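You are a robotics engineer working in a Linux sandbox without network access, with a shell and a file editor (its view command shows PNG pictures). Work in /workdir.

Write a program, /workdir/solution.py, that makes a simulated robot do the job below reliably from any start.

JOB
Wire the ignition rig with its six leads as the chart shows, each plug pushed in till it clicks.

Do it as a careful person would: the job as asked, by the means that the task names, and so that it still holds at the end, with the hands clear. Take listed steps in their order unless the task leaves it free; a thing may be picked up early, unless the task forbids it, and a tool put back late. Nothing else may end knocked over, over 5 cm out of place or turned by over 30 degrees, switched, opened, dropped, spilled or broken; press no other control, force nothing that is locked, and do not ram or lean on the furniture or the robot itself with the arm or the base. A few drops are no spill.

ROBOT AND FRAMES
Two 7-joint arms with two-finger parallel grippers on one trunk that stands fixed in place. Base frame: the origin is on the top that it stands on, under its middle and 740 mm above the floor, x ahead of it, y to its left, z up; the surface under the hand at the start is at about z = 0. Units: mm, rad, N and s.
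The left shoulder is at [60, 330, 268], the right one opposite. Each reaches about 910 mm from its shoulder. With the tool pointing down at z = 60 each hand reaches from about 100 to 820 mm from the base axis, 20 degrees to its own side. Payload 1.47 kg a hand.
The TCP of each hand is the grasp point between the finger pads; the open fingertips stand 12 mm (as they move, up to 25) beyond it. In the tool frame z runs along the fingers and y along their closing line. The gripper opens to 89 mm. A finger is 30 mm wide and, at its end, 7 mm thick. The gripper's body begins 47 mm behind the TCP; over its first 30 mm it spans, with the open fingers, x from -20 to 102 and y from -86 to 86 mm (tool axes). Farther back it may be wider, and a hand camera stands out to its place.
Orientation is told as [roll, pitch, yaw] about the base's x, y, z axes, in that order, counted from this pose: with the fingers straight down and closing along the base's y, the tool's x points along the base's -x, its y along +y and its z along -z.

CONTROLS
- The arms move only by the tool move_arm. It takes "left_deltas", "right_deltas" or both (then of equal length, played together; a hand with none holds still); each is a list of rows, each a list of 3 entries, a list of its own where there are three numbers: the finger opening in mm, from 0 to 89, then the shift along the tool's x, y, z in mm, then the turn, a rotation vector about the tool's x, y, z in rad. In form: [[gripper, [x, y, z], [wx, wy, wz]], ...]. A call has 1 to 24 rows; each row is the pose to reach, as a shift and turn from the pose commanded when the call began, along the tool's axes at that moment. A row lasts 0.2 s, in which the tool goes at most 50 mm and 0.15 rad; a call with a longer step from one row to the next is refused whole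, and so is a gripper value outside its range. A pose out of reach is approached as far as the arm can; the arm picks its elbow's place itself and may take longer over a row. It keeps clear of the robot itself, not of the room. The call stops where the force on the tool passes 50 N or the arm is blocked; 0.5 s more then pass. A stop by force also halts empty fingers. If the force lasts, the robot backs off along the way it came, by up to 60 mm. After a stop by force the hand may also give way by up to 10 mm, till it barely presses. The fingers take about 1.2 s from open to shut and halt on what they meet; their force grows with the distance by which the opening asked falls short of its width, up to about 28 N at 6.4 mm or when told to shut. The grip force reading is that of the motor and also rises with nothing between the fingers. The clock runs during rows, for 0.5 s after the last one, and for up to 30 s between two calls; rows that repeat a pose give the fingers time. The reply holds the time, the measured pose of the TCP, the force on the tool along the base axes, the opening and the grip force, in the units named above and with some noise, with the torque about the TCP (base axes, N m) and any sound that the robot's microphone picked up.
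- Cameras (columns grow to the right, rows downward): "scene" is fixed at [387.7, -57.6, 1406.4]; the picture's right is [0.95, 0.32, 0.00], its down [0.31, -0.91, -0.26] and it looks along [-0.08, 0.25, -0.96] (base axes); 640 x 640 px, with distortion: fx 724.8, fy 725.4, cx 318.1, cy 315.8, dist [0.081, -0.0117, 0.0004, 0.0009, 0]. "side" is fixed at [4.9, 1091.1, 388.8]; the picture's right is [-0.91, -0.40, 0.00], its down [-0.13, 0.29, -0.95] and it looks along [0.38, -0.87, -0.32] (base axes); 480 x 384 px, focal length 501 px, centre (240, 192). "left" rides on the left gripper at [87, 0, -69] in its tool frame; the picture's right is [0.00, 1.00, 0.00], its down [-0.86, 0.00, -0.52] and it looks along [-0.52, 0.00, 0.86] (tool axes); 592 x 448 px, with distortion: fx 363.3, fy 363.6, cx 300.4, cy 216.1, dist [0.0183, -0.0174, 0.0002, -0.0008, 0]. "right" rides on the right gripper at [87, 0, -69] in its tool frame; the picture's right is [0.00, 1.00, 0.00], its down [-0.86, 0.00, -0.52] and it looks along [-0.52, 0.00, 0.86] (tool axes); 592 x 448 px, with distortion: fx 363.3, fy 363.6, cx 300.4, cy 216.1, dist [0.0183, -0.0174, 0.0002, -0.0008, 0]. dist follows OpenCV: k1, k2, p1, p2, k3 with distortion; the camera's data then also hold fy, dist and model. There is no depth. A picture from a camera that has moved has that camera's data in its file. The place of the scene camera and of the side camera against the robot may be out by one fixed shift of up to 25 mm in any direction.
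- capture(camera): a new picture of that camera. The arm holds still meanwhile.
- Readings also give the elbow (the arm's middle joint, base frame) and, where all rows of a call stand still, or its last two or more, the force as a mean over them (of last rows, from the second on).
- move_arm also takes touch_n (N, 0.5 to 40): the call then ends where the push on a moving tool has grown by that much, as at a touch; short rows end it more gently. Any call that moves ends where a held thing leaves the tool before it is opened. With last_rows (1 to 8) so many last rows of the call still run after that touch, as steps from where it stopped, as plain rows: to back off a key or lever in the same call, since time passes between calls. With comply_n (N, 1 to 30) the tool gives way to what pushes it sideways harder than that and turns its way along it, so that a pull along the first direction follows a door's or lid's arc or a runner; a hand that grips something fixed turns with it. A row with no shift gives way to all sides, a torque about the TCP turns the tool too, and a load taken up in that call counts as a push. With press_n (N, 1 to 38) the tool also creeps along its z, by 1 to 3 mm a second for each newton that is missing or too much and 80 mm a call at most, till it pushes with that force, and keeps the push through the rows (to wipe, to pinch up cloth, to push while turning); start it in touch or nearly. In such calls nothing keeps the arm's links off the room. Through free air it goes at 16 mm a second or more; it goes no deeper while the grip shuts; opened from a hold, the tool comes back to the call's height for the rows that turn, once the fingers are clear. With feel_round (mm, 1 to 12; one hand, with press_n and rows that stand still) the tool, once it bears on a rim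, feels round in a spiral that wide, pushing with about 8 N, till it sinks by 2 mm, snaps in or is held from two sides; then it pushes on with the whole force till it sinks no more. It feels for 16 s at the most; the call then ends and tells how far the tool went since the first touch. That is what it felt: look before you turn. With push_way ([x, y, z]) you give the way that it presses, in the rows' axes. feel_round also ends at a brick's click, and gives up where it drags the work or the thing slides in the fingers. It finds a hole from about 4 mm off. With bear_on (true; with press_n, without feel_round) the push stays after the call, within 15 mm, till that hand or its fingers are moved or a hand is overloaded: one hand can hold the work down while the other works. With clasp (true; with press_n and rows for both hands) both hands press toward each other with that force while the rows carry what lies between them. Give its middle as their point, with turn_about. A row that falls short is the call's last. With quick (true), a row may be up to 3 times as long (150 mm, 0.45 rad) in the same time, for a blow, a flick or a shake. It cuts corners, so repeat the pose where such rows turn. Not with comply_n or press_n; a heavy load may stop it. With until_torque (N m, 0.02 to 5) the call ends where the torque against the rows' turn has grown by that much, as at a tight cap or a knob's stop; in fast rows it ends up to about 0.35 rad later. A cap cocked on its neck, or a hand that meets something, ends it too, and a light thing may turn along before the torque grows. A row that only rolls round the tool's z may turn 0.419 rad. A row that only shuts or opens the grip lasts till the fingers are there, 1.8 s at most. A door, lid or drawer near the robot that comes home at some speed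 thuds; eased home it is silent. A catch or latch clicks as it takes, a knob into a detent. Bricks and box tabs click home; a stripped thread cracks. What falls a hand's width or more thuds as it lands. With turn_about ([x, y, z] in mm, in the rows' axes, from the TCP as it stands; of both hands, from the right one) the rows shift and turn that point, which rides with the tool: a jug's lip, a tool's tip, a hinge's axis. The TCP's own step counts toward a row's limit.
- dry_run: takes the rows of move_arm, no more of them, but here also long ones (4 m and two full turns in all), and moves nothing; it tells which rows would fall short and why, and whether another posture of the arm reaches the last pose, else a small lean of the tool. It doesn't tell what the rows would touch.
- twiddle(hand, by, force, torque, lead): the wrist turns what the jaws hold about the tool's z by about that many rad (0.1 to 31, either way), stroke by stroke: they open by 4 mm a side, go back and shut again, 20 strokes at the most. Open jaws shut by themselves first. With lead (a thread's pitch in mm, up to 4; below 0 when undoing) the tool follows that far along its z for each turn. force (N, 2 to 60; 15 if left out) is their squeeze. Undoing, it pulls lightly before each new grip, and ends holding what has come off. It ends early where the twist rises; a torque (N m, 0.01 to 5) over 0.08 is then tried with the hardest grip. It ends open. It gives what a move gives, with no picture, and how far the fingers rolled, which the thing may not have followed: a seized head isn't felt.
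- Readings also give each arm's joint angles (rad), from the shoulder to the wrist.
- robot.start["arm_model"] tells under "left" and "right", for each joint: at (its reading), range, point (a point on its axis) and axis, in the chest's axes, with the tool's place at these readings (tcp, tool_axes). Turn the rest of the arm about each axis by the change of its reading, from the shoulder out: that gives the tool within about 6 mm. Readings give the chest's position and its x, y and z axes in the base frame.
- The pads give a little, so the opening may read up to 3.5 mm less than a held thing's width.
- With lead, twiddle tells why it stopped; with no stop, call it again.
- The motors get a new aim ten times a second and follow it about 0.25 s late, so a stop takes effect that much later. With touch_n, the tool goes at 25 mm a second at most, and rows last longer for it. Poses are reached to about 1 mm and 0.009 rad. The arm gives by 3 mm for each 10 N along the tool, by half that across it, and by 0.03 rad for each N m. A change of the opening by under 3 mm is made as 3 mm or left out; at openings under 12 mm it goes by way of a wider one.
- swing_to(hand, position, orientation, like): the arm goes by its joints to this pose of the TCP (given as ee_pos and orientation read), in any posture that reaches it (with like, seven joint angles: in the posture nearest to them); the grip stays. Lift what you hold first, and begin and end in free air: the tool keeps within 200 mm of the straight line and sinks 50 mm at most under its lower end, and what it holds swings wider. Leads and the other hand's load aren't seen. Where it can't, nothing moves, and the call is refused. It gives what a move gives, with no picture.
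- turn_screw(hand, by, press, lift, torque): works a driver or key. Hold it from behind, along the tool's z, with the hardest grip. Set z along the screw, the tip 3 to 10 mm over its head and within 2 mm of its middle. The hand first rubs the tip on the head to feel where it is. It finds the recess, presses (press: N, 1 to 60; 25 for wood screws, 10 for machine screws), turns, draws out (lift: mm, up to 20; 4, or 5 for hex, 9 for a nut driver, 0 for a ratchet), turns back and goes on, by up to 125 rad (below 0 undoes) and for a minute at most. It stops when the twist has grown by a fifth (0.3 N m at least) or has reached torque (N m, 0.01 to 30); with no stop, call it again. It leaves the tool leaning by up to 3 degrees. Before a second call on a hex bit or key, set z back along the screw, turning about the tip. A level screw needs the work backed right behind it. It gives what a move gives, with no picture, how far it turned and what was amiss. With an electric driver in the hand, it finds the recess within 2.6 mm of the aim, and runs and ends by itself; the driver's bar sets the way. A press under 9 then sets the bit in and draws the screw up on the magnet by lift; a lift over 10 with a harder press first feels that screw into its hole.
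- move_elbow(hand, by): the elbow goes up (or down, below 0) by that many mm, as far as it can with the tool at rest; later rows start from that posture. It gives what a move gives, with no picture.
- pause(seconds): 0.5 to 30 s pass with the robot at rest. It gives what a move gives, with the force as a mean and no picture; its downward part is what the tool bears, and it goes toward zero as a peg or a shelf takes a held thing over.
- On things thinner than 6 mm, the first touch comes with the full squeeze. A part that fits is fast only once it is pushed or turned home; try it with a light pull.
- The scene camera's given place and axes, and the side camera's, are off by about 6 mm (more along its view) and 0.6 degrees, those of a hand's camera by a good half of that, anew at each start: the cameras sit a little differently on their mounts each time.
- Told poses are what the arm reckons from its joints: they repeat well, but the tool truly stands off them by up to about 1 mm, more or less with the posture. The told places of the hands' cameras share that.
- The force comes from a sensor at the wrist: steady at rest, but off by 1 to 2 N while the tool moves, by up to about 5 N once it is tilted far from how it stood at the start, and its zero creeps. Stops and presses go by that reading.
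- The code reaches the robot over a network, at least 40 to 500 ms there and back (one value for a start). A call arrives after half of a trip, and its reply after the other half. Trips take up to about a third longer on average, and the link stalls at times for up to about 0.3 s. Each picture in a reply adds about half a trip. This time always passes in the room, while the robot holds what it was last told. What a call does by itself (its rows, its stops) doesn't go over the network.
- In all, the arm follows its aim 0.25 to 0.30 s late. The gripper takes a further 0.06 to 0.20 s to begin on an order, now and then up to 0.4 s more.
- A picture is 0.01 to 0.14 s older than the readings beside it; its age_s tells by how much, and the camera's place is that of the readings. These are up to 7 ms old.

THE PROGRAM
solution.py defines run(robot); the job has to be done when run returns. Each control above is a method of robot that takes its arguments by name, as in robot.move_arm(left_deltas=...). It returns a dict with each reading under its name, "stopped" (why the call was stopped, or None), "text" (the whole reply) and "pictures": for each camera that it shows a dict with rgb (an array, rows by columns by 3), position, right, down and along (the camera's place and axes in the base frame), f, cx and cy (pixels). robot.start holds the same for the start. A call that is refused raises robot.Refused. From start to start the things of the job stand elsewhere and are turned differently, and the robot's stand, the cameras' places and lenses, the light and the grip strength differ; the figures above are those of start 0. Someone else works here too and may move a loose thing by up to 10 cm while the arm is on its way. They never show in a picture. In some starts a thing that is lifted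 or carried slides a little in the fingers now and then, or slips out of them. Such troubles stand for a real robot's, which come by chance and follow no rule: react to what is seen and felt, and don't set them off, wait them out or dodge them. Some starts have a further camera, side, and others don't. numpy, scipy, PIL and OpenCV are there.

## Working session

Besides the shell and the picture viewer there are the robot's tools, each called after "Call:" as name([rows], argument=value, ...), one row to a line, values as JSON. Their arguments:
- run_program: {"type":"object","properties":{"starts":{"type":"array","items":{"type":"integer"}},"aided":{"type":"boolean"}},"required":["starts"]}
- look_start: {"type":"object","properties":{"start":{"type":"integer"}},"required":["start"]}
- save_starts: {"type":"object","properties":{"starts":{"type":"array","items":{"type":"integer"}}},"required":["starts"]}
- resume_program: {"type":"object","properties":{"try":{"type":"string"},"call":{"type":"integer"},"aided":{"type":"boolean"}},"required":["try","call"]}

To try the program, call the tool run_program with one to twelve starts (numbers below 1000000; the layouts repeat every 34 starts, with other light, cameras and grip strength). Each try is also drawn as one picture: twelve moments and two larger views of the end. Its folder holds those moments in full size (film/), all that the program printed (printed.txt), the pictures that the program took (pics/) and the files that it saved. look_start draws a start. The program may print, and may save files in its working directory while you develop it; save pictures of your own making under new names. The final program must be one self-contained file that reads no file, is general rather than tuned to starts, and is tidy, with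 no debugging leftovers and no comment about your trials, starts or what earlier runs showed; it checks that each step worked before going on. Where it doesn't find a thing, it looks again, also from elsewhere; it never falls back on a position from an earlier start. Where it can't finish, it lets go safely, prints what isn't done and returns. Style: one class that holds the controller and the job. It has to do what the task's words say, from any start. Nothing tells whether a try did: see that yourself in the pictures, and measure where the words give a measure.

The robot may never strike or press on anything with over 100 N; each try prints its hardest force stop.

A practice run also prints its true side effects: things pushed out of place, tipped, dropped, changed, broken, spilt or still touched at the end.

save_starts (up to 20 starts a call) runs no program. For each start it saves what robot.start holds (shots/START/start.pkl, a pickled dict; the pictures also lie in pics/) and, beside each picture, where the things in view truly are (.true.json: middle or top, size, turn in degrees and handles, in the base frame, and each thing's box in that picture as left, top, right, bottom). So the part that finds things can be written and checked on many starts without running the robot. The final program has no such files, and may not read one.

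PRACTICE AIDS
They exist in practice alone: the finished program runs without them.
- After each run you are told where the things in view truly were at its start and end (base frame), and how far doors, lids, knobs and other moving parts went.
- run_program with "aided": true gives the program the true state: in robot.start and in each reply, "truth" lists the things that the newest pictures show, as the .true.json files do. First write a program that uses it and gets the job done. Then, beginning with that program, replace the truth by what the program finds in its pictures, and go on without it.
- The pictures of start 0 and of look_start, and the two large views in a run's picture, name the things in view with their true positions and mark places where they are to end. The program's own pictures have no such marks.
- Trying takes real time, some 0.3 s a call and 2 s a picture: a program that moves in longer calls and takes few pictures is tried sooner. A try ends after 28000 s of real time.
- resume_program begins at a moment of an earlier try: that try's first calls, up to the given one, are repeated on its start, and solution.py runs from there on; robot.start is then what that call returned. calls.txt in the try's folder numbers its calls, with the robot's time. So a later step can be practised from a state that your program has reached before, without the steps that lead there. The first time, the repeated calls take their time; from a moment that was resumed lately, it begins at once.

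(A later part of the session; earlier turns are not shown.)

```bash
cd /workdir; cat src/p8_hand.py
```

```text
    # ------------------------------------------------- taking and plugging in

    def plug_in_hand(self, hand, hold):
        """The front and the frame of the held plug, as the hand stands now."""
        position, tool = self.pose(hand)
        frame = tool @ hold.tool.T
        return position - frame @ hold.tcp, frame

    def goal_frame(self, plan, hold):
        """The held plug's frame at the plan's goal."""
        return self.tipped(hold.frame, plan.goal, plan.twist, 1.0)

    def get_ready(self, plans):
        """Takes a hand to the start of the best plan that the robot can follow, and returns that plan."""
        plans, trips = sorted(plans, key=lambda plan: plan.cost), 0
        while plans and trips < 6:
            hand, hold, q = plans[0].hand, plans[0].hold, plans[0].q
            alike = [plan for plan in plans if plan.hand == hand and plan.hold is hold and abs(plan.q - q).max() < 0.3]
            plans = [plan for plan in plans if not self.holds(alike, plan)]
            plan = alike[0]; self.note("plan", hand, plan.plug.colour, self.to_rig(plan.plug.front).round(), "to", plan.goal.socket or self.to_rig(plan.goal.front).round(), "slant %.0f lean %.0f twist %.0f back %.0f height %.0f cost %.1f (hold %.1f)" % (*np.degrees([hold.slant, np.arcsin(hold.frame[2, 2]), plan.twist]), hold.back, plan.goal.height, plan.cost, hold.cost))  #DBG
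            if not self.use(hand) or not (self.calibrated(hand) or self.calibrate([hand])):
                trips += 1
                continue
            if self.opening[hand] != hold.opening:
                self.grip(hand, hold.opening)
            arrived = self.travel(hand, q, self.approach(hold, 100))
            trips += 1 if arrived else 0.4
            for plan in alike if arrived else ():
                path = [self.approach(hold, distance) for distance in (50, 0, 40)]
                path += list(zip(*self.carry(hold, plan.goal, plan.twist, 12)))
                if self.in_reach(hand, path + list(zip(*self.visit(hold, plan.goal, plan.twist)))):
                    return plan
        return None

    def close_on(self, plan):
        """Goes down to a plug, looking at it again on the way, and shuts the fingers on it.

        Returns the hold as it came out, or None."""
        hand, plug, hold = plan.hand, plan.plug, plan.hold
        views = [self.capture(hand)]
        for distance in (45, 14):
            if self.move(hand, self.approach(hold, distance), step=15, touch_n=8):
                return None
            if not hold.on_cord:
                views.append(self.capture(hand))
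                seen = self.settled(views, self.fit_plug(views, plug.colour, plug.front, plug.axis, trust=(3, 0.15)))
                self.note("   seen", distance, (seen.front - plug.front) @ hold.frame, np.degrees(seen.axis @ hold.frame[:, 1:]), "support %.2f" % seen.support, seen.views, "pic", self.shots)  #DBG
                if seen.support < 0.45 or np.linalg.norm(seen.front - plan.plug.front) > 8:
                    return None
                plug, hold = seen, self.hold_on(seen, hold.slant, hold.frame[:, 1], hold.back)
        self.move(hand, self.approach(hold, 14))
        self.move(hand, self.approach(hold, 0), step=2.5, touch_n=5)
        self.note("   at plug", self.pose(hand)[0] - self.approach(hold, 0)[0], self.force(hand))  #DBG
        position = self.pose(hand)[0]
        if np.linalg.norm(position - self.approach(hold, 0)[0]) > 3:
            return None
        hold.tcp = (position - hold.front) @ hold.frame * [1, 1, 0]
        self.grip(hand, 0.0)
        self.note("   width", self.state[hand + "_gripper_width"], self.state[hand + "_grasp_force"])  #DBG
        square = hold.on_cord or self.state[hand + "_gripper_width"] > 2 * PLUG_RADIUS - 1
        return hold if square and self.gripping(hand, hold) else None

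    def gripping(self, hand, hold):
        low, high = (1.5, 7) if hold.on_cord else (10.5, 15.5)
        return low < self.state[hand + "_gripper_width"] < high

    def see_hold(self, hand, hold, colour):
        """A picture of the held plug, with how far it shows the pin's tip from its reckoned place.

        If the plug has plainly slid in the fingers, the hold is set to match."""
        view, pin = self.capture(hand), PIN_LENGTH[colour]
        front, frame = self.plug_in_hand(hand, hold)
        # The width between the fingers tells whether they lie on flats or on corners of the plug.
        roll = np.pi / 8 - np.arccos(np.clip(self.state[hand + "_gripper_width"] / (2 * CORNER_RADIUS), 0.93, 1))
        axis, flat = frame[:, 0], self.turn(roll * frame[:, 0]) @ frame[:, 2]
        still = self.fit_plug([view], colour, front, axis, flat, (0.5, 0.02))
        slid = max((self.fit_plug([view], colour, front + slide * axis, axis, flat, (3, 0.2)) for slide in (0, 4, -4)),
                   key=lambda fit: fit.support - 0.02 * np.linalg.norm(fit.front - front))
        miss, slide = (fit.front - front + pin * (fit.axis - axis) for fit in (still, slid))
        T = [t for t in self.truth if "plug" in t["name"]]; c = front + frame[:, 0] * (PIN_LENGTH[colour] - BOOT_END) / 2; T = [t for t in T if np.linalg.norm(t["centre"] - c) < 15]  #DBG
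        self.note("   in hand", miss @ frame, "%.2f" % still.support, slide @ frame, np.degrees(slid.axis @ frame[:, 1:]).round(), "%.2f" % slid.support, self.state[hand + "_gripper_width"], "pic", self.shots, *[("truth", (t["centre"] - c) @ frame, t.get("tilt")) for t in T])  #DBG
        import pickle; pickle.dump((view.name, front, frame, colour, self.mount, self.rig, T), open("hand_%03d.pkl" % self.shots, "wb"))  #DBG
        view.miss = miss * (still.support > 0.5)
        if slid.support > max(0.6, still.support + 0.03) and np.linalg.norm(slide) > 3.5:
            position, tool = self.pose(hand)
            frame = self.turn(np.cross(axis, slid.axis)) @ frame
            hold.tool, hold.tcp, view.miss = frame.T @ tool, (position - slid.front) @ frame, np.zeros(3)
            self.note("   SLID")  #DBG
        return view

    def sight_socket(self, views, socket):
        """A socket's mouth as the marks round it place it in these pictures."""
        marks = [mark for mark in self.rig_marks().values()
                 if np.hypot(*np.subtract(mark[0][:2], SOCKETS[socket])) < 70]
        found = [(view, self.from_rig(mark[0]), self.find_mark(view, mark, 4)) for view in views for mark in marks]
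        found = [sighting for sighting in found if sighting[2] is not None]

        def misses(shift):
            errors = [self.project(view, place + shift) - pixel for view, place, pixel in found]
            return np.concatenate(errors + [shift / 1.2])

        fit = least_squares(misses, np.zeros(3), loss="cauchy")
        self.note("   socket", fit.x, len(found))  #DBG
        return self.mouth(socket) + fit.x

    def rise(self, views, mouth, colour):
        """How high over a socket's mouth these pictures show a plug's body; nan if they can't tell."""
        views = [view for view in views if self.unit(self.placed(view)[0] - mouth)[2] < 0.85]
        if not views:
            return np.nan
        fits = [self.fit_plug(views, colour, mouth + height * UP, -UP, trust=(4, 0.02),
                              bounds=lambda front, axis: 3 * (front - mouth)[:2]) for height in (0, 3, 7, 12)]
        fit = max(fits, key=lambda fit: fit.support - 0.01 * abs(fit.front - mouth)[2])
        self.note("   rise", fit.front - mouth, "%.2f" % fit.support, fit.views, "pic", getattr(self, "shots", 0), [(t["centre"] - mouth).round(1) for t in getattr(self, "truth", []) if "plug" in t["name"] and np.linalg.norm((t["centre"] - mouth)[:2]) < 8])  #DBG
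        return fit.front[2] - mouth[2] if fit.support > 0.55 else np.nan

    def over(self, plan, hold, tips):
        """The hand's pose with the held plug upright and its pin's tip at this place, or at each of several."""
        return self.hand_at(hold, tips + PIN_LENGTH[plan.plug.colour] * UP, self.goal_frame(plan, hold))

    def room_at(self, plan, hold, tips):
        """Whether the upright plug, the hand and the arm have room with the pin's tip at each of these places."""
        hand, (positions, tool) = plan.hand, self.over(plan, hold, tips)
        tools = np.broadcast_to(tool, tips.shape + (3,))
        points, radii = solids = self.solids(plan.plug)
        cost = self.tightness(positions[..., None, :], tools[..., None, :, :], 2 * CORNER_RADIUS + 3, solids, ())
        beside = np.linalg.norm(points[:, :2] - tips[..., None, :2], axis=-1) - radii
        free = ((beside > CORNER_RADIUS + 2) | (points[:, 2] + radii < tips[..., None, 2] - 0.2)).all(-1)
        q, reached = self.follow(hand, np.tile(self.joints(hand), free.shape + (1,)), positions, tools, 6)
        reached &= (self.joint_room(hand, q) > 0.03) & (self.clearance(hand, q, LEAVE_OPEN) > 5)
        return free & np.isfinite(cost) & reached

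    def steer(self, plan, hold, *tips, touch_n):
        """Takes the upright plug's pin from one place to the next; returns why it stopped, or None."""
        return self.move(plan.hand, *(self.over(plan, hold, tip) for tip in tips), step=12, touch_n=touch_n)

    def lanes(self, plan, hold):
        """The straight ways low across the socket that leave room, as places of the pin's tip from the inner end to
        the outer. Most cords hang over the rig's middle, so the ways whose outer end is farthest from it come first."""
        mouth, lanes = self.mouth(plan.goal.socket), []
        outward = mouth - self.from_rig([-20, 0, 0])
        for angle in np.arctan2(outward[1], outward[0]) + np.radians(LANES):
            line = mouth + np.outer(np.arange(-18, 61, 6.0), self.heading(angle))
            tips = line[:, None] + np.outer([2, 4.5, 7], UP)
            free = self.room_at(plan, hold, tips)
            inner, outer = (np.logical_and.accumulate(part.any(1)).sum() for part in (free[2::-1], free[4:]))
            lanes.append((outer, tips[np.arange(len(tips)), free.argmax(1)][3 - inner:4 + outer]))
        wanted = min(max(outer for outer, _ in lanes), 6)
        return [lane for outer, lane in lanes if outer >= wanted]

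    def come_in(self, plan, hold, lane):
        """Brings the plug down at a lane's outer end and along the lane, so that it pushes aside the cords
        which hang over its socket instead of pressing them down. Returns a picture from the way."""
        mouth, top = self.mouth(plan.goal.socket), (plan.goal.height - PIN_LENGTH[plan.plug.colour] - MOUTH_Z) * UP
        inner, outer = (np.r_[tip[:2], mouth[2]] for tip in (lane[0], lane[-1]))
        self.note("   lane", (self.to_rig(inner) - self.to_rig(mouth))[:2].round(), (self.to_rig(outer) - self.to_rig(mouth))[:2].round())  #DBG
        stop = self.steer(plan, hold, outer + top, outer + 45 * UP, touch_n=6)
        view = self.see_hold(plan.hand, hold, plan.plug.colour)
        if stop or self.steer(plan, hold, outer + 8 * UP, mouth + 8 * UP, touch_n=5):
            self.note("   LANE BLOCKED")  #DBG
            self.level(plan, hold, mouth + top)
            self.steer(plan, hold, mouth + top, touch_n=6)
        else:
            self.steer(plan, hold, inner + 8 * UP, touch_n=4)
        return view

    def level(self, plan, hold, tip):
        """Lifts the plug straight up till its pin's tip is as high as this place."""
        self.shift(plan.hand, UP * (self.over(plan, hold, tip)[0] - self.aim[plan.hand][0]), step=10, touch_n=6)

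    def rake(self, plan, hold, lane):
        """Draws the pin along a lane, to take aside a cord that lies on the socket,
        and presses that down at the lane's outer end, so that it stays there."""
        dips = lane[-1] - np.outer([7, 14, 21, 28], UP)
        dips = dips[np.logical_and.accumulate(self.room_at(plan, hold, dips))]
        self.note("   RAKE", [(self.to_rig(tip) - self.to_rig(self.mouth(plan.goal.socket))).round() for tip in (lane[0], lane[-1])], len(dips))  #DBG
        self.steer(plan, hold, lane[0] + 18 * UP, lane[0], touch_n=5)
        self.steer(plan, hold, *lane, *dips, touch_n=4)
        self.level(plan, hold, self.mouth(plan.goal.socket) + 8 * UP)

    def press(self, hand, point, lowest, rest, limit, supple=False):
        """Pushes a point of the hand, given in the tool's frame, down in steps till a click, the height lowest
        or the force limit; returns the force at each step. Since a cocked pin jams, the hand yields sideways
        and, if it is to be supple, turns a little with the torque about that point."""
        pushes, turned, stop = [], np.zeros(3), None
        while True:
            (force, torque), (position, tool) = self.load(hand) - rest, self.pose(hand)
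            torque = (torque + np.cross(force, tool @ point) / 1000) * [1, 1, 0]
            pushes.append(force[2])
            self.note("   press", "%.1f" % ((position + tool @ point)[2] - lowest), force, (torque[:2] * 1000).round(), np.degrees(turned[:2]).round(1))  #DBG
            deep = (position + tool @ point)[2] < lowest
            if "snap" in self.heard or force[2] > limit or deep or stop or len(pushes) > 25:
                return np.array(pushes)
            spin = np.clip(turned + np.clip(0.35 * supple * torque, -0.03, 0.03), -0.07, 0.07) - turned
            cocked = force[2] > 12 and np.linalg.norm(spin) > 0.02
            step = np.r_[np.clip(0.1 * force[:2], -0.6, 0.6), -0.5 if cocked else -1.5]
            position, tool = self.aim[hand]
            pose = position + step + (tool - self.turn(spin) @ tool) @ point, self.turn(spin) @ tool
            stop, turned = self.play(hand, [pose] * (4 if supple else 1)), turned + spin

    def clicked_home(self, pushes):
        """Whether the plug clicked and gave way. With a cord under its face it may click, but stays hard."""
        return "snap" in self.heard and pushes[-1] < max(pushes[-2:][0] - 1.5, 12)

    @staticmethod
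    def pin_tip(plan, hold):
        """The tip of the held plug's pin in the tool's frame."""
        return ([PIN_LENGTH[plan.plug.colour], 0, 0] - hold.tcp) @ hold.tool

    def feel_hole(self, plan, hold, mouth):
        """Sets the pin down at one place after another till it sinks; returns the load at rest, or None."""
        hand, pin, frame = plan.hand, PIN_LENGTH[plan.plug.colour], self.goal_frame(plan, hold)

        def depth():
            return pin + mouth[2] - self.plug_in_hand(hand, hold)[0][2]

        for offset in PROBES:
            place = mouth + frame[:, 1:] @ offset
            self.move(hand, self.over(plan, hold, place + 3.5 * UP))
            rest = self.load(hand)
            self.move(hand, self.over(plan, hold, place + (1 - pin) * UP), step=1, touch_n=7)
            self.note("   probe", offset, "depth %.1f" % depth(), (self.force(hand) - rest[0]) @ frame)  #DBG
            if 1.2 < depth() < 3.7:
                self.press(hand, self.pin_tip(plan, hold), mouth[2] - 3.7, rest, 11.5)
            if not self.gripping(hand, hold):
                break
            if depth() > 3.3 or "snap" in self.heard:
                return rest
            self.shift(hand, UP * (3.5 + depth()))
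        return None

    def push_shoulder(self, plan, hold, front, rest):
        """Lets go of a plug that stands in its socket and pushes it till its front is at this place, with the
        fingers' corners on its shoulder, where they can't slide. Returns the force at each step."""
        hand, tool = plan.hand, self.goal_frame(plan, hold) @ hold.tool
        corner = np.array([np.sign(hold.slant) * FINGER_HALF, 0, FINGER_END])
        home = front + BODY_LENGTH * UP - tool @ corner
        self.grip(hand, LEAVE_OPEN)
        self.move(hand, (home + 12 * UP, tool), step=6, touch_n=6)
        self.grip(hand, BOOT_OPEN)
        self.move(hand, (home, tool), step=1, touch_n=10)
        self.note("   shoulder at %.1f" % (self.pose(hand)[0] - home)[2], self.state[hand + "_gripper_width"], self.force(hand) - rest[0])  #DBG
        pushes = self.press(hand, corner, front[2] + BODY_LENGTH - 3, rest, 26)
        self.move(hand, self.pose(hand))
        self.grip(hand, LEAVE_OPEN)
        return pushes

    def push_home(self, plan, hold, mouth, miss, rest, last):
        """Pushes the plug into the hole that its pin has found; tells whether it is home. If not, the hand holds it
        as before. At the last try any click will do. Only a long pin gives torque enough to steer by."""
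        hand, colour, pin = plan.hand, plan.plug.colour, PIN_LENGTH[plan.plug.colour]
        pushes = self.press(hand, self.pin_tip(plan, hold), (mouth - miss)[2] - pin - 1, rest, 20, supple=pin > 10)
        self.move(hand, self.pose(hand))
        if self.clicked_home(pushes):
            return True
        rise = self.rise([self.capture(hand)], mouth, colour)
        if "snap" in self.heard:
            return last or rise < HOME_WITHIN
        offset, frame = self.plug_in_hand(hand, hold)[0] + miss - mouth, self.goal_frame(plan, hold)
        slid = rise > max(offset[2] + 2.5, CORD_UNDER)
        if not (HOME_WITHIN < rise < min(7.5, pin - 3.5) and (slid or last)):
            return False
        front = mouth - miss * [1, 1, 0] + frame[:, 2] * (offset @ frame[:, 2])
        if self.clicked_home(self.push_shoulder(plan, hold, front, rest)):
            return True
        rise = self.rise([self.capture(hand)], mouth, colour)
        if "snap" in self.heard and (last or rise < HOME_WITHIN):
            return True
        self.move(hand, self.hand_at(hold, front + np.fmax(rise, 1) * UP, frame), step=4, touch_n=5)
        self.grip(hand, 0.0)
        return False

    def plug_in(self, plan, hold):
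        """Takes the held plug down into its socket; tells whether it clicked home.

        A cord between the plug and the socket keeps it from going home. So a plug that won't
        is drawn out again, rakes the socket clear and is tried once more."""
        hand, colour, socket = plan.hand, plan.plug.colour, plan.goal.socket
        views, lost = [self.see_hold(hand, hold, colour)], 0
        views.append(self.come_in(plan, hold, self.lanes(plan, hold)[0]))
        for turn in range(PUSHES):
            if turn:
                self.draw_out(hand, PIN_LENGTH[colour] + 15)
                lanes = self.lanes(plan, hold)
                self.rake(plan, hold, lanes[(turn - 1) * 2 % len(lanes)])
            place = self.mouth(socket) + 8 * UP
            self.steer(plan, hold, place, touch_n=6)
            astray = np.linalg.norm(self.pose(hand)[0] - self.over(plan, hold, place)[0]) > 6
            if astray or not self.gripping(hand, hold):
                break
            views.append(self.see_hold(hand, hold, colour))
            mouth, miss, self.heard = self.sight_socket(views, socket), views[-1].miss, self.heard.replace("snap", "")
            rest = self.feel_hole(plan, hold, mouth - miss)
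            if rest is not None and self.push_home(plan, hold, mouth, miss, rest, last=turn == PUSHES - 1):
                return True
            self.note("   AGAIN", "snap" in self.heard)  #DBG
            lost += rest is None
            if lost > 1 or not self.gripping(hand, hold):
                break
        return False

    def draw_out(self, hand, height):
        """Lifts the held plug straight up. If it comes out of a socket, its pop is no cause for alarm."""
        heard = self.heard
        self.shift(hand, height * UP, step=5)
        self.heard = heard

    def lay_down(self, plan, hold):
        """Lowers the held plug to its new place on the table; tells whether it got there."""
        position, tool = self.hand_at(hold, plan.goal.front, self.goal_frame(plan, hold))
        if not self.move(plan.hand, (position + 12 * UP, tool), step=10, touch_n=6):
            self.move(plan.hand, (position, tool), step=3, touch_n=4)
        return self.pose(plan.hand)[0][2] < position[2] + 15

    def way_up(self, hand):
        """The poses that lift the hand clear. It turns its fingers down as far as it can: cords slide off them."""
        position, tool = self.aim[hand]
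        tipping = self.unit(np.cross(tool[:, 2], -UP)) * np.arccos(np.clip(-tool[2, 2], -1, 1))
        heights = np.maximum(position[2] + np.array([20, 40, 60]), [115, 145, CLEAR_HEIGHT])
        for share in (0.9, 0.5, 0.0):
            tools = [tool] + 2 * [self.turn(share * tipping) @ tool]
            ends = [self.aim[hand]] + [(np.r_[position[:2], z], axes) for z, axes in zip(heights, tools)]
            poses = [pose for start, end in zip(ends, ends[1:]) for pose in self.line(start, end, 10, 0.07)]
            positions, tools = map(np.array, zip(*poses))
            _, room, gap = self.rehearse(hand, self.joints(hand)[None], positions[None], tools[None], LEAVE_OPEN)
            if room[0] > 0.03 and gap[0] > 2:
                break
        return poses

    def withdraw(self, hand):
        """Opens the fingers and takes the hand back along them and then up.

        Where a cord has caught on the hand, it sinks, moves or turns aside and tries again."""
        if self.opening[hand] != LEAVE_OPEN:
            self.grip(hand, LEAVE_OPEN)
        self.shift(hand, -30 * self.aim[hand][1][:, 2], step=10, touch_n=6)
        stop, (position, tool) = self.play(hand, self.way_up(hand), touch_n=4), self.aim[hand]
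        place, side = np.r_[position[:2], max(position[2] - 60, 115)], self.unit(tool[:, 1] * [1, 1, 0])
        for along, across, spin in ESCAPES:
            if stop in (None, "fell short"):
                return
            self.note("   CAUGHT", along, across, spin, self.aim[hand][0])  #DBG
            aside = place + along * np.cross(side, UP) + across * side
            self.move(hand, (place, tool), (aside, self.turn(spin * UP) @ tool), step=10, touch_n=5)
            stop = self.play(hand, self.way_up(hand), touch_n=5)
        if stop:
            self.play(hand, self.way_up(hand))

    def carry_out(self, plan):
        """Takes a plug to its goal, or else puts it back; returns the place to look at next."""
        hand, socket = plan.hand, plan.goal.socket
        hold = self.close_on(plan)
        if hold is None:
            self.failures.append(self.approach(plan.hold, 0))
            self.grip(hand, plan.hold.opening)
            self.move(hand, self.approach(plan.hold, 45), step=10, touch_n=6)
            self.withdraw(hand)
            return plan.plug.front
        self.seated.pop(socket, None)
        self.draw_out(hand, 20)
        way = [self.aim[hand], self.approach(hold, 40), *zip(*self.carry(hold, plan.goal, plan.twist, 12))]
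        if plan.goal.detour:
            self.move(hand, *way, step=15, touch_n=7)
        done = not self.move(hand, *way[-1 if plan.goal.detour else 1:], step=15) and self.gripping(hand, hold)
        done = done and (self.plug_in(plan, hold) if socket else self.lay_down(plan, hold))
        self.note("RESULT", socket, bool(done), self.state[hand + "_gripper_width"])  #DBG
        if not done and self.gripping(hand, hold) and not self.opening[hand]:
            position, tool = self.aim[hand]
            self.failures.append((position, tool))
            here = np.argmin([np.linalg.norm(position - place) + 100 * np.linalg.norm(tool - axes)
                              for place, axes in way])
            self.shift(hand, UP * max(way[here][0][2] - position[2], 0), step=10)
            if not self.move(hand, *way[here::-1], step=15):
                self.move(hand, self.approach(hold, 2), step=5, touch_n=4)
        place, fellow = self.pose(hand)[0], self.fellow(plan.plug)
        self.withdraw(hand)
        moved = (plan.plug, fellow) if plan.goal.detour else (plan.plug,)
        self.loose = [plug for plug in self.loose if not self.holds(moved, plug)]
        if done and socket:
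            self.seated[socket] = Item(colour=plan.plug.colour, front=self.mouth(socket), axis=-UP, tail=plan.plug.tail)
        finished = done and socket and self.circuit[socket] in self.seated
        other = fellow.front if fellow and not finished else plan.plug.front
        return (place + (plan.goal.spot if plan.goal.detour else other)) / 2
```

```bash
cd /workdir; cat src/p7_plan.py
```

```text
    # ------------------------------------------------------------ planning

    def solids(self, without=None):
        """The rig and the plugs as points, with a radius for each."""
        def slab(x0, x1, y0, y1, z, step=6):
            xs, ys = (np.linspace(a, b, int((b - a) / step) + 2) for a, b in ((x0, x1), (y0, y1)))
            return np.array(list(itertools.product(xs, ys, [z])))

        x, y = BOARD
        rim = slab(-x, x, -y, y, BOARD_Z, 5)
        parts = [slab(-x, x, -y, y, BOARD_Z, 14), rim[(abs(rim[:, :2]) == BOARD).any(1)],
                 slab(-89, -39, -86, 86, MOUTH_Z)]
        for y in (-150, 150):
            parts += [slab(-100, -66, y - 32, y + 32, 52), slab(-66, -24, y - 32, y + 32, MOUTH_Z)]
        for post in CHART_POSTS:
            x, y = SOCKETS[post]
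            cylinder = slab(CYLINDER_X - 35, CYLINDER_X + 35, y - 35, y + 35, CYLINDER_Z + 1)
            parts += [slab(x - 13, x + 13, y - 13, y + 13, MOUTH_Z),
                      cylinder[np.hypot(cylinder[:, 0] - CYLINDER_X, cylinder[:, 1] - y) < 35]]
        points = [self.from_rig(np.concatenate(parts))]
        radii = [np.zeros(len(points[0]))]
        for plug in self.loose + list(self.seated.values()):
            if plug is not without:
                points.append(plug.front + np.array([8, -3, -9, -15, -21, -26, -34, -42])[:, None] * plug.axis)
                radii.append([2, 7, 7, 7, 7, 7, 4, 2])
        return np.concatenate(points), np.concatenate(radii)

    def hand_gaps(self, positions, tools, opening, points):
        """The distance of each of the hand's boxes from each point, for an array of poses."""
        local = np.float32((points - positions[..., None, :]) @ tools)
        x, y, z = local[..., 0], abs(local[..., 1]), local[..., 2]
        return np.stack([np.sqrt(np.maximum(np.maximum(x0 - x, x - x1), 0) ** 2
                                 + np.maximum(y - half - widens * opening / 2, 0) ** 2
                                 + np.maximum(np.maximum(z0 - z, z - z1), 0) ** 2)
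                         for x0, x1, half, z0, z1, widens, _ in HAND_BOXES.tolist()], -1)

    def tightness(self, positions, tools, opening, solids, cords):
        """What it costs to have the hand at some poses, one after another; inf where it would hit something."""
        points, radii = solids
        near = np.linalg.norm(points - positions.reshape(-1, 3).mean(0), axis=1) < 260
        gaps = (self.hand_gaps(positions, tools, opening, points[near]) - radii[near, None]).min(-2, initial=99)
        x0, x1, half, z0, z1, widens, wanted = HAND_BOXES.T
        rise_x, rise_y, rise_z = np.moveaxis(tools[..., 2, :, None], -2, 0)
        floor = (positions[..., 2:] + np.minimum(x0 * rise_x, x1 * rise_x) + np.minimum(z0 * rise_z, z1 * rise_z)
                 - (half + widens * opening / 2) * abs(rise_y))
        ease = (np.minimum(gaps, floor) / wanted).min(-2)
        cost = np.where(ease.min(-1) < 1, np.inf, 0.6 * (np.clip((4 - ease) / 3, 0, 1) ** 2).sum(-1))
        if len(cords):
            brushed = np.clip(1 - self.hand_gaps(positions, tools, opening, cords) / 10, 0, 1).max(-3)
            cost += 1.5 * np.log1p(0.08 * brushed.max(-1).sum(-1) + 0.2 * brushed[..., :2].max(-1).sum(-1))
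        for position, tool in self.failures:
            alike = (np.linalg.norm(positions - position, axis=-1) < 20) & ((tools * tool).sum((-1, -2)) > 2.9)
            cost += 1.2 * alike.any(-1)
        return cost

    def cord_points(self, plug, own):
        """The points of the known cords; of this plug's own, if wanted, those away from the plug."""
        points = [np.zeros((0, 3))]
        for cord in self.cords:
            if not self.holds(cord.ends, plug):
                points.append(cord.points)
            elif own:
                points.append(cord.points[8:] if cord.ends[0] is plug else cord.points[:-8])
        return np.concatenate(points)

    def hold_on(self, plug, slant, top, back=None):
        """A way to hold a plug. The hand leans to the side top, with the fingers at the angle slant to the
        plug and with its camera on top if that is positive; their ends begin back behind the plug's front.

        Its frame has the plug's axis and that side as its first columns;
        tool and tcp are the hand's axes and place in that frame."""
        top = self.unit(top - (top @ plug.axis) * plug.axis)
        sine, cosine, sign = np.sin(abs(slant)), np.cos(slant), np.sign(slant)
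        x, z = sign * np.array([sine, cosine, 0]), np.array([cosine, -sine, 0])
        tool = np.column_stack([x, np.cross(z, x), z])
        back = back or max(21.5, 2 * FINGER_HALF * sine + 3.0)
        corners = plug.front - back * plug.axis + np.outer([0, 2 * FINGER_HALF], sine * plug.axis + cosine * top)
        ground = BOARD_Z * (abs(self.to_rig(corners)[:, :2]) < np.add(BOARD, 5)).all(1)
        depth = np.clip((corners[:, 2] - ground).min() - 0.9, 4.5, 7.5)
        return Item(slant=slant, back=back, on_cord=back > BOOT_END, front=plug.front, tool=tool,
                    frame=np.column_stack([plug.axis, top, np.cross(plug.axis, top)]),
                    tcp=np.array([-back, -depth, 0]) - tool @ [-sign * FINGER_HALF, 0, FINGER_END])

    @staticmethod
    def hand_at(hold, front, frame):
        """The hand's pose when the plug that it holds has this one."""
        return front + frame @ hold.tcp, frame @ hold.tool

    def approach(self, hold, distances):
        """The hand's poses at these distances before it takes the plug."""
        position, tool = self.hand_at(hold, hold.front, hold.frame)
        way = self.unit(1.5 * UP - tool[:, 2])
        return position + np.multiply.outer(distances, way), np.broadcast_to(tool, np.shape(distances) + (3, 3))

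    def tipped(self, frame, goal, twists, shares):
        """A plug's frame on its way to pointing down into a socket, or to lying level at another goal,
        while it turns by twists about the vertical."""
        if goal.socket:
            tipping = self.unit(np.cross(frame[:, 0], -UP)) * np.arccos(np.clip(-frame[2, 0], -1, 1))
        else:
            side = self.unit(frame[:, 2] * [1, 1, 0])
            tipping = Rotation.from_matrix(np.column_stack([np.cross(UP, side), UP, side]) @ frame.T).as_rotvec()
        turning = self.turn(np.multiply.outer(np.multiply.outer(twists, shares), UP))
        return turning @ self.turn(np.multiply.outer(shares, tipping)) @ frame

    def goal_for(self, plug, socket, front=None):
        """Where a plug is to go, and how high it is carried there."""
        front, cords = self.mouth(socket) if socket else front, self.cord_points(plug, False)
        ends = np.array([plug.front, front + 0.1]) * [1, 1, 0]
        crossed = cords[self.rod_gap(cords * [1, 1, 0], *ends, 50) < 0, 2].max(initial=0)
        over_rig = self.box_gap(self.to_rig(np.linspace(*ends, 20))[:, :2], -np.array(BOARD), BOARD).min() < 10
        height = np.clip(crossed + 25, 110 if over_rig else 50, HIGHEST_CARRY)
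        return Item(socket=socket, front=front, height=height, detour=[], spot=None)

    def carry(self, hold, goal, twists, count):
        """The hand's poses from over the plug's place to over the goal. Held by its cord, it is that place
        of the cord which goes straight."""
        shares = np.linspace(0, 1, count + 1)
        corners = np.array([np.r_[hold.front[:2], max(goal.height, hold.front[2] + 30)], *goal.detour,
                            np.r_[goal.front[:2], goal.height]])
        fronts = np.stack([np.interp(shares, np.linspace(0, 1, len(corners)), part) for part in corners.T], -1)
        frames = self.tipped(hold.frame, goal, twists, shares)
        arms = hold.on_cord * hold.back * frames[..., 0]
        chords = arms[..., :1, :] + shares[:, None] * (arms[..., -1:, :] - arms[..., :1, :])
        return self.hand_at(hold, fronts + arms - chords, frames)

    def visit(self, hold, goal, twists):
        """The hand's poses down to the goal and, having let go, away from it."""
        position, tool = self.hand_at(hold, goal.front, self.tipped(hold.frame, goal, twists, np.ones(1)))
        rises, backs = np.array([[50, 25, 0, 0, 0, 40, 90], [0, 0, 0, 15, 30, 30, 30]])[..., None]
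        return position + rises * UP - backs * tool[..., 2], np.repeat(tool, len(rises), -3)

    def holds_on(self, plug, slants, backs=(None,), stand_in=None):
        """The holds on a plug (or on a stand-in for it) that leave the hand room, each with its cost."""
        solids, cords, holds = self.solids(plug), self.cord_points(plug, stand_in is None), []
        plug = stand_in or plug
        side, top = self.across(plug.axis)
        rolls = [0.0] if self.middle(plug)[2] < 10 else np.radians(np.arange(-180, 180, 22.5))
        for (slant, dislike), roll in itertools.product(slants.items(), rolls):
            for rank, (back, opening) in enumerate(itertools.product(backs, (TAKE_OPEN, LEAVE_OPEN))):
                hold = self.hold_on(plug, np.radians(slant), np.cos(roll) * top + np.sin(roll) * side, back)
                positions, tools = self.approach(hold, np.array([0, 12, 30, 60]))
                if tools[0, 2, 2] > -0.4:
                    break
                hold.opening, hold.cost = opening, dislike + 0.3 * rank + abs(tools[0, 2, 1])
                hold.cost += self.tightness(positions, tools, opening, solids, cords)
                if np.isfinite(hold.cost):
                    holds.append(hold)
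                    break
        return sorted(holds, key=lambda hold: hold.cost)[:10]

    def cord_holds(self, plug):
        """Holds on a plug's cord, as if that ran on straight to the plug."""
        holds = []
        for index in (5, 9, 13, 17, 21):
            point, behind = plug.tail[index], BOOT_END + index * CORD_STEP
            axis = self.unit((plug.tail[index - 2] - plug.tail[index + 2]) * [1, 1, 0])
            for rise in (0, 3, 6):
                stand_in = Item(front=np.r_[point[:2], max(point[2] + rise, PLUG_RADIUS)] + behind * axis, axis=axis)
                slants = dict.fromkeys((90, -90), (index + rise) / 10)
                found = self.holds_on(plug, slants, [behind + FINGER_HALF], stand_in)[:4]
                holds += found
                if found:
                    break
        return sorted(holds, key=lambda hold: hold.cost)

    def twist_costs(self, hold, plug, goal):
        """The turns about the vertical that bring the hand to the goal with room to spare, and their costs."""
        twists = np.radians(np.arange(-180, 180, 10))
        if not goal.socket:
            level = self.tipped(hold.frame, goal, 0.0, 1.0)[:, 0]
            twists = np.arctan2(np.cross(level, goal.axis)[2], level @ goal.axis) + np.array([-0.5, 0, 0.5])
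        cost = self.tightness(*(part[:, :5] for part in self.visit(hold, goal, twists)), LEAVE_OPEN,
                              self.solids(plug), self.cord_points(plug, False))
        cost += 0 if goal.socket else np.array([0.5, 0, 0.5])
        twists, cost = np.r_[twists, twists - np.copysign(2 * np.pi, twists)], np.r_[cost, cost]
        cost += 0.12 * twists ** 2
        good = np.isfinite(cost) & (abs(twists) < 4.2)
        return twists[good], cost[good]

    def strain(self, hand, q, hold, goal, twists):
        """What it costs the arm to do the whole move from these postures before the plug; inf if it can't."""
        down = self.approach(hold, np.tile([60, 30, 0, 40], (len(q), 1)))
        parts = zip(down, self.carry(hold, goal, twists, 16), self.visit(hold, goal, twists))
        _, room, gap = self.rehearse(hand, q, *(np.concatenate(part, 1) for part in parts), TAKE_OPEN,
                                     other=self.parked[HANDS[hand == "left"]])
        return np.where((room > 0.05) & (gap > 3), 4 * np.maximum(0.3 - room, 0) + np.maximum(35 - gap, 0) / 20, np.inf)

    def plans(self, plug, goal, holds, ceiling=9.0, spread=1.2):
        """Ways to take a plug to a goal by one of these holds that cost about as little as the best."""
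        plans = []
        for hold in holds:
            if hold.cost > ceiling:
                break
            twists, costs = self.twist_costs(hold, plug, goal)
            for hand in HANDS:
                cost = hold.cost + costs + 0.4 * (hand != self.active)
                if not (cost < ceiling).any():
                    continue
                starts = self.postures(hand, *self.approach(hold, np.array([100])))[0]
                starts = starts[self.clearance(hand, starts, TAKE_OPEN, other=self.parked[HANDS[hand == "left"]]) > 15]
                if not len(starts):
                    continue
                start, turn = np.array(list(itertools.product(range(len(starts)), np.flatnonzero(cost < ceiling)))).T
                q, twist = starts[start], twists[turn]
                cost = cost[turn] + self.strain(hand, q, hold, goal, twist) + 0.2 * abs(q[:, 2])
                order = np.argsort(cost)
                kinds = np.c_[np.round(twist / 0.6), np.round(q[:, 6] / 3)][order]
                plans += [Item(hand=hand, plug=plug, goal=goal, hold=hold, q=q[i], twist=twist[i], cost=cost[i])
                          for i in order[np.unique(kinds, axis=0, return_index=True)[1]] if cost[i] < ceiling]
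                ceiling = min([ceiling] + [plan.cost + spread for plan in plans])
        return plans

    def plug_in_plans(self, plug, socket, **limits):
        return self.plans(plug, self.goal_for(plug, socket), self.holds_on(plug, SLANTS), **limits)

    def spots(self, plug, socket):
        """Free places on the table for a socket's plug, well apart and the handiest first.

        Each is within the cord's reach and has the heading that the cord's spring gives the plug there."""
        fellow = self.seated.get(self.circuit[socket]) or self.fellow(plug)
        tied = self.holds(self.seated.values(), fellow)
        anchor = fellow.front - BOOT_END * fellow.axis if fellow else plug.tail[-1]
        boots = self.from_rig(list(itertools.product(range(-250, 176, 25), range(-425, 426, 25), [0])))
        boots[:, 2] = PLUG_RADIUS
        reach = (boots - anchor) * [1, 1, 0]
        length = np.linalg.norm(reach, axis=1)
        bend = np.full(len(boots), 0.35) if tied else np.clip(1.35 - length / 250, 0.2, 1.2)
        side = np.sign(np.cross(plug.front - anchor, plug.axis)[2])
        axes = self.heading(np.arctan2(reach[:, 1], reach[:, 0]) + side * bend)
        fronts = boots + BOOT_END * axes
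        bodies = fronts[:, None] + np.array([10, -15, -40])[:, None] * axes[:, None]
        board = self.box_gap(self.to_rig(bodies)[..., :2], -np.array(BOARD), BOARD).min(1)
        away = np.linalg.norm(fronts - plug.front, axis=1)
        shoulders = np.array([model.points[0][:2] for model in self.models.values()])
        room = np.minimum(self.room_gap(bodies).min(1) - 80,
                          np.linalg.norm(fronts[:, None, :2] - shoulders, axis=-1).min(1) - 230)
        free = (board > 25) & (room > 0) & (length < (250 if tied else 330)) & (away > 30)
        for other in self.loose:
            free &= (other is plug) | (np.linalg.norm(bodies - self.middle(other), axis=-1).min(1) > 42)
        cost = (away / 200 + 0.2 * (1 - axes @ plug.axis) + np.maximum(60 - room, 0) / 70
                + np.maximum(190 - length, 0) / 80 + np.maximum(90 - board, 0) / 60)
        for place in self.spent[socket]:
            cost += 0.8 + 1.5 * (np.linalg.norm(fronts - place, axis=1) < 45)
        spots = []
        for i in np.argsort(cost):
            if free[i] and all(np.linalg.norm(fronts[i] - spot.front) > 45 for spot in spots):
                spots.append(Item(front=fronts[i], axis=axes[i], cost=cost[i]))
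        return spots

    def shift_plans(self, plug, socket, holds):
        """Ways to lay a plug elsewhere by one of these holds, so that it can be taken to its socket from there."""
        plans, loose, cords, best = [], self.loose, self.cords, 12.0 + 0.8 * len(self.spent[socket])
        for rank, spot in enumerate(self.spots(plug, socket) if holds else ()):
            if plans and rank > 15:
                break
            goal = self.goal_for(plug, None, spot.front + 2 * UP)
            goal.axis, goal.spot = spot.axis, spot.front
            ways = self.plans(plug, goal, holds, ceiling=best - spot.cost, spread=0.6)
            if not ways:
                continue
            self.loose = [other for other in loose if other is not plug]
            self.cords = [cord for cord in cords if not self.holds(cord.ends, plug)]
            onward = self.plug_in_plans(spot, socket, ceiling=best - spot.cost, spread=0)
            self.loose, self.cords = loose, cords
            for way in ways if onward else ():
                way.cost += spot.cost + min(plan.cost for plan in onward)
                plans.append(way)
                best = min(best, way.cost)
        return plans

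    def drag_plans(self, plugs, socket):
        """Ways to draw a socket's plug into the open by its lead: the end that is plugged in already
        comes out, goes high over a free place till the other hangs down to there, and goes in again."""
        partner, plans = self.seated.get(self.circuit[socket]), []
        if partner is None:
            return plans
        plug, holds = (plugs or [partner])[0], self.holds_on(partner, SLANTS)
        spots = [spot for spot in self.spots(plug, socket) if np.linalg.norm(spot.front - plug.front) > 90]
        for spot in spots[:8]:
            goal, place = self.goal_for(partner, self.circuit[socket]), spot.front * [1, 1, 0]
            beyond = place + 90 * self.unit((place - plug.front) * [1, 1, 0])
            goal.detour = [place + goal.height * UP, beyond + DRAG_HEIGHT * UP, place + goal.height * UP]
            goal.spot = spot.front
            for plan in self.plans(partner, goal, holds):
                plan.cost += spot.cost
                plans.append(plan)
        return plans

    def choices(self, plugs, socket, stuck):
        """Sets of plans to be tried in turn: easy ones that plug one of these plugs in, then hard ones
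        and ones that lay it better first, and last, unless the work is stuck, ones that move it by its cord."""
        if stuck:
            yield self.drag_plans(plugs, socket)
        direct = [plan for plug in plugs for plan in self.plug_in_plans(plug, socket)]
        yield [plan for plan in direct if plan.cost < 3]
        yield [plan for plan in direct if plan.cost >= 3] + [
            plan for plug in plugs
            for plan in self.shift_plans(plug, socket, self.holds_on(plug, SHIFT_SLANTS, (None, 22, 14)))]
        yield [plan for plug in plugs for plan in self.shift_plans(plug, socket, self.cord_holds(plug))]
        yield self.drag_plans(plugs, socket)
```

```bash
cd /workdir; cat src/p6_look.py; cat dev.py; cat t_call.py
```

```text
    # ------------------------------------------------------------- looking

    def capture(self, camera):
        self.shots = getattr(self, "shots", 0) + 1  #DBG
        reply = self.robot.capture(camera=camera)
        self.truth = reply.get("truth", [])  #DBG
        self.heard += reply.get("heard", "")
        return self.make_view(camera, reply["pictures"][camera])

    def use(self, hand):
        """Makes this the working hand, with the other one out of its way."""
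        if not self.park(HANDS[hand == "left"]):
            return False
        self.active = hand
        return True

    def look_plans(self, target, toward, distance):
        """Ways to take three pictures of a place from about this direction, the easiest first."""
        first, second = self.across(toward)
        ring = self.heading(np.arange(6) * np.pi / 3)[:, :2]
        offsets = np.r_[[(0, 0)], 110 * ring, 220 * ring]
        offsets, rolls = np.repeat(offsets, 8, 0), np.tile(np.arange(8) * np.pi / 4, len(offsets))
        corners = rolls[:, None] + np.arange(3) * 2 * np.pi / 3
        spread = offsets[:, None] + 75 * self.heading(corners)[..., :2]
        eyes = target + distance * toward + spread @ [first, second]
        down = (self.heading(rolls)[:, :2] @ [first, second])[:, None]
        along = self.unit(self.unit(target - eyes) + 0.1 * down)
        right = self.unit(np.cross(down, along))
        tools = np.stack([right, np.cross(along, right), along], -1) @ CAMERA_AXES
        positions = eyes - tools @ CAMERA_IN_TOOL
        plans = []
        for hand in HANDS:
            q, index = self.postures(hand, positions[:, 0], tools[:, 0])
            other = self.parked[HANDS[hand == "left"]]
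            _, room, gap = self.rehearse(hand, q, positions[index], tools[index], WIDE_OPEN, True, other)
            cost = (np.linalg.norm(offsets[index], axis=1) / 110 + 0.3 * np.linalg.norm(q - self.joints(hand), axis=1)
                    + 1.5 * (hand != self.active) + 3 * np.maximum(0.4 - room, 0) + np.maximum(50 - gap, 0) / 25)
            plans += [Item(hand=hand, q=q[i], poses=list(zip(positions[index[i]], tools[index[i]])), cost=cost[i])
                      for i in np.flatnonzero((room > 0.08) & (gap > 15))]
        return sorted(plans, key=lambda plan: plan.cost)

    def look(self, target, toward=UP, distance=350.0, hands=HANDS):
        """Pictures of a place from one of the hands; none if it can't be seen."""
        plans = self.look_plans(np.asarray(target, float), self.unit(toward), distance)
        for plan in [plan for plan in plans if plan.hand in hands][:12:3]:
            hand = plan.hand
            self.note("look", hand, self.to_rig(target).round(), "cost %.1f" % plan.cost)  #DBG
            if not self.use(hand) or not self.travel(hand, plan.q, plan.poses[0]):
                continue
            if self.opening[hand] != WIDE_OPEN:
                self.grip(hand, WIDE_OPEN)
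            views = [self.capture(hand)]
            for pose in plan.poses[1:]:
                if self.glide(hand, pose):
                    views.append(self.capture(hand))
            if len(views) > 1:
                self.refine(views)
                return views
        return []

    def calibrate(self, hands):
        """Looks at the rig, to know where it stands as this hand's camera sees it."""
        for place in ((0, 0, 40), (-30, 90, 40), (-30, -90, 40)):
            views, before = self.look(self.from_rig(place), distance=310, hands=hands), (self.rig, self.mount)
            if views and not self.sightings:
                self.rig = max((self.search_rig(view) for view in views), key=lambda found: found[0])[1]
            for reach in (22, 6, 2):
                sightings = list(filter(None, (self.sight_marks(view, reach) for view in views)))
                self.fit_rig(self.sightings + sightings)
            self.note("rig", self.rig, [len(seen.places) for seen in sightings], self.mount)  #DBG
            if sum(len(seen.places) for seen in sightings) > 22:
                self.sightings += sightings
                return True
            self.rig, self.mount = before
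        return False

    def calibrated(self, hand):
        """The number of pictures that the mount of this hand's camera is fitted to."""
        return sum(seen.view.name == hand for seen in self.sightings)

    def refine(self, views):
        """Betters the calibration with further pictures, till there are plenty."""
        if views and 0 < self.calibrated(views[0].name) < 30:
            sightings = filter(None, (self.sight_marks(view, 4) for view in views))
            self.sightings += [seen for seen in sightings if len(seen.places) > 2]
            self.fit_rig(self.sightings)
            self.note("   refined", self.rig * [1, 1, 1, 1000], self.mount[views[0].name] * [1, 1, 1, 1000, 1000, 1000])  #DBG

    def in_sight(self, views, point):
        """Whether two of the pictures or more would show a thing at this point."""
        around = point + 18 * np.r_[np.eye(3)[:2], -np.eye(3)[:2]]
        return sum(self.sample(self.colour_maps(view, "orange").known, self.project(view, around)).min() > 0.5
                   for view in views) >= 2

    def survey(self, target, toward=UP):
        """Looks at a place and brings what is known of the plugs and cords there up to date."""
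        views = self.look(target, toward)
        if views and not self.calibrated(views[0].name) and not self.calibrate([views[0].name]):
            return []
        if views:
            self.take_stock(views)
        return views

    def check_seats(self, views):
        """Strikes off the seated plugs that these pictures show to be gone, and a pop for each."""
        for socket, plug in list(self.seated.items()):
            fit = self.fit_plug(views, plug.colour, plug.front, plug.axis, trust=(3, 0.05))
            bare = sum(self.find_mark(view, self.rig_marks()[socket], 2, 0.7) is not None for view in views)
            if fit.views: self.note("   seated", socket, fit.front - plug.front, "%.2f" % fit.support, fit.views, bare)  #DBG
            if (bare > 1 and fit.support < 0.5) or (fit.views > 1 and fit.support < 0.2):
                self.note("   GONE", socket)  #DBG
                del self.seated[socket]
                self.heard = self.heard.replace("pop", "", 1)

    def take_stock(self, views):
        """Finds the loose plugs and the cords in these pictures; what they can't show stays as it was known."""
        self.check_seats(views)
        found = [plug for colour in PIN_LENGTH for plug in self.find_plugs(views, colour)
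                 if self.in_sight(views, self.middle(plug))]
        for (index, plug), old in itertools.product(enumerate(found), self.loose):
            if plug.colour == old.colour and np.linalg.norm(plug.front - old.front) < 6 and plug.axis @ old.axis > 0.98:
                vars(old).update(vars(plug))
                found[index] = old
        self.loose = found + [old for old in self.loose if not self.in_sight(views, self.middle(old))
                              and all(np.linalg.norm(self.middle(old) - self.middle(new)) > 12 for new in found)]
        joined = [(plug, self.seated[self.circuit[socket]]) for socket, plug in self.seated.items()
                  if self.circuit[socket] in self.seated]
        ends = [plug for socket, plug in self.seated.items() if self.circuit[socket] not in self.seated]
        cords = [cord for plug, other in joined if self.in_sight(views, self.middle(plug))
                 for cord in self.trace_cord(views, plug, [other])]
        for plug in ends + found:
            if self.in_sight(views, self.middle(plug)):
                others = [other for other in self.loose + ends if other is not plug and other.colour == plug.colour]
                cords += self.trace_cord(views, plug, others)
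        for cord in self.cords:
            cord.score *= 0.8 if any(self.in_sight(views, self.middle(end)) for end in cord.ends) else 1
        known = self.loose + list(self.seated.values())
        cords += [cord for cord in self.cords if all(self.holds(known, end) for end in cord.ends)]
        self.cords = []
        for cord in sorted(cords, key=lambda cord: -cord.score):
            if cord.score > 0.3 and not any(self.holds(other.ends, end) for other in self.cords for end in cord.ends):
                self.cords.append(cord)
        for plug in found: self.note("   plug", plug.colour, self.to_rig(plug.front).round(1), "az %.0f pitch %.0f" % (np.degrees(np.arctan2(plug.axis[1], plug.axis[0]) - self.rig[3]), np.degrees(np.arcsin(-plug.axis[2]))), "support %.2f" % plug.support)  #DBG
        for cord in self.cords: self.note("   cord", [self.to_rig(end.front).round() for end in cord.ends], "score %.2f top %.0f" % (cord.score, cord.points[:, 2].max()))  #DBG
        import pickle; pickle.dump((self.rig, self.mount, self.chart, self.loose, self.seated, self.cords, {h: self.joints(h) for h in HANDS}, self.circuit, self.failures, self.spent), open("stock_%03d.pkl" % self.shots, "wb"))  #DBG

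    @staticmethod
    def holds(things, thing):
        return any(thing is other for other in things)

import glob,pickle,json,time,sys,re,numpy as np,cv2
from camu import load
from mont import mont
def source(): return ''.join(open(f).read() for f in sorted(glob.glob('/workdir/src/p*.py')))
exec(compile(source(),'src_all','exec'))
class Fake:
    class Refused(Exception): pass
    def __init__(s,n): s.start=pickle.load(open(f'/workdir/shots/{n}/start.pkl','rb'))
def offline(n): return Wiring(Fake(n))
def pics(w,run,cam='*'):
    out={}
    for f in sorted(glob.glob(f'/workdir/runs/{run}/pics/*_{cam}.png')):
        k=f.split('/')[-1][:-4]; out[k]=w.make_view(k.split('_')[1],load(f[:-4]))
    return out
np.set_printoptions(precision=2,suppress=True,linewidth=200)
def restore(run,n,k):
    w=offline(n); d=pickle.load(open(f'/workdir/runs/{run}_start{n}/stock_{k:03d}.pkl','rb'))
    w.rig,w.mount,w.chart,w.loose,w.seated,w.cords,J=d[:7]
    w.parked={h:w.parking(h) for h in HANDS}
    w.state=dict(w.state)
    for h in HANDS: w.state[h+'_joint angles']=J[h]
    w.active=max(HANDS,key=lambda h:abs(J[h]-w.parked[h])[:6].max())
    return w
def desc(w,p): return '%s %s az %.0f pitch %.0f'%(p.colour,w.to_rig(p.front).round(),(np.degrees(np.arctan2(p.axis[1],p.axis[0])-w.rig[3])+180)%360-180,np.degrees(np.arcsin(-p.axis[2])))
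_restore=restore
def restore(run,n,k):
    w=_restore(run,n,k); d=pickle.load(open(f'/workdir/runs/{run}_start{n}/stock_{k:03d}.pkl','rb'))
    w.circuit={a:b for p in (('B','1'),('A','2'),('D','3'),('C','4'),('battery','3V'),('switch','SW')) for a,b in (p,p[::-1])}
    if len(d)>7: w.failures=d[8]
    if len(d)>9: w.spent=d[9]
    for p in w.loose:
        if not hasattr(p,'tail'):
            p.tail=p.front-(BOOT_END+6*np.arange(24))[:,None]*p.axis
            for c in w.cords:
                if w.holds(c.ends,p): p.tail=(c.points if c.ends[0] is p else c.points[::-1])[:24]
    return w
def pdesc(w,x): return '%s %s slant %.0f lean %.0f back %.0f twist %.0f to %s cost %.1f'%(x.hand,w.to_rig(x.plug.front).round(),np.degrees(x.hold.slant),np.degrees(np.arcsin(x.hold.frame[2,2])),x.hold.back,np.degrees(x.twist),x.goal.socket or desc(w,Item(colour='',front=x.goal.front,axis=x.goal.axis)),x.cost)
def files(run,n): return sorted((f for f in glob.glob(f'/workdir/runs/{run}_start{n}/pics/*.png') if '/000_' not in f),key=lambda f:int(f.split('/')[-1].split('_')[0]))
def views_at(w,run,n,k,c=3): return [w.make_view(f[:-4].split('_')[-1],load(f[:-4])) for f in files(run,n)[k-c:k]]
import sys,glob,re
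run,n=sys.argv[1:3]
caps=[(int(l.split()[0]),float(l.split()[1])) for l in open(f'/workdir/runs/{run}_start{n}/calls.txt') if l[0].isdigit() and 'capture' in l]
ks=sorted(int(f[-7:-4]) for f in glob.glob(f'/workdir/runs/{run}_start{n}/stock*'))
for l in open(f'/workdir/runs/{run}_start{n}/printed.txt'):
    m=re.search(r'(\S+) plan (.*?) lean',l)
    if m and (len(sys.argv)<4 or f'to {sys.argv[3]} ' in l):
        k=max(k for k in ks if caps[k-1][1]<=float(m[1])+0.8); print(n,m[1],m[2],'stock',k,'call',caps[k-1])
```

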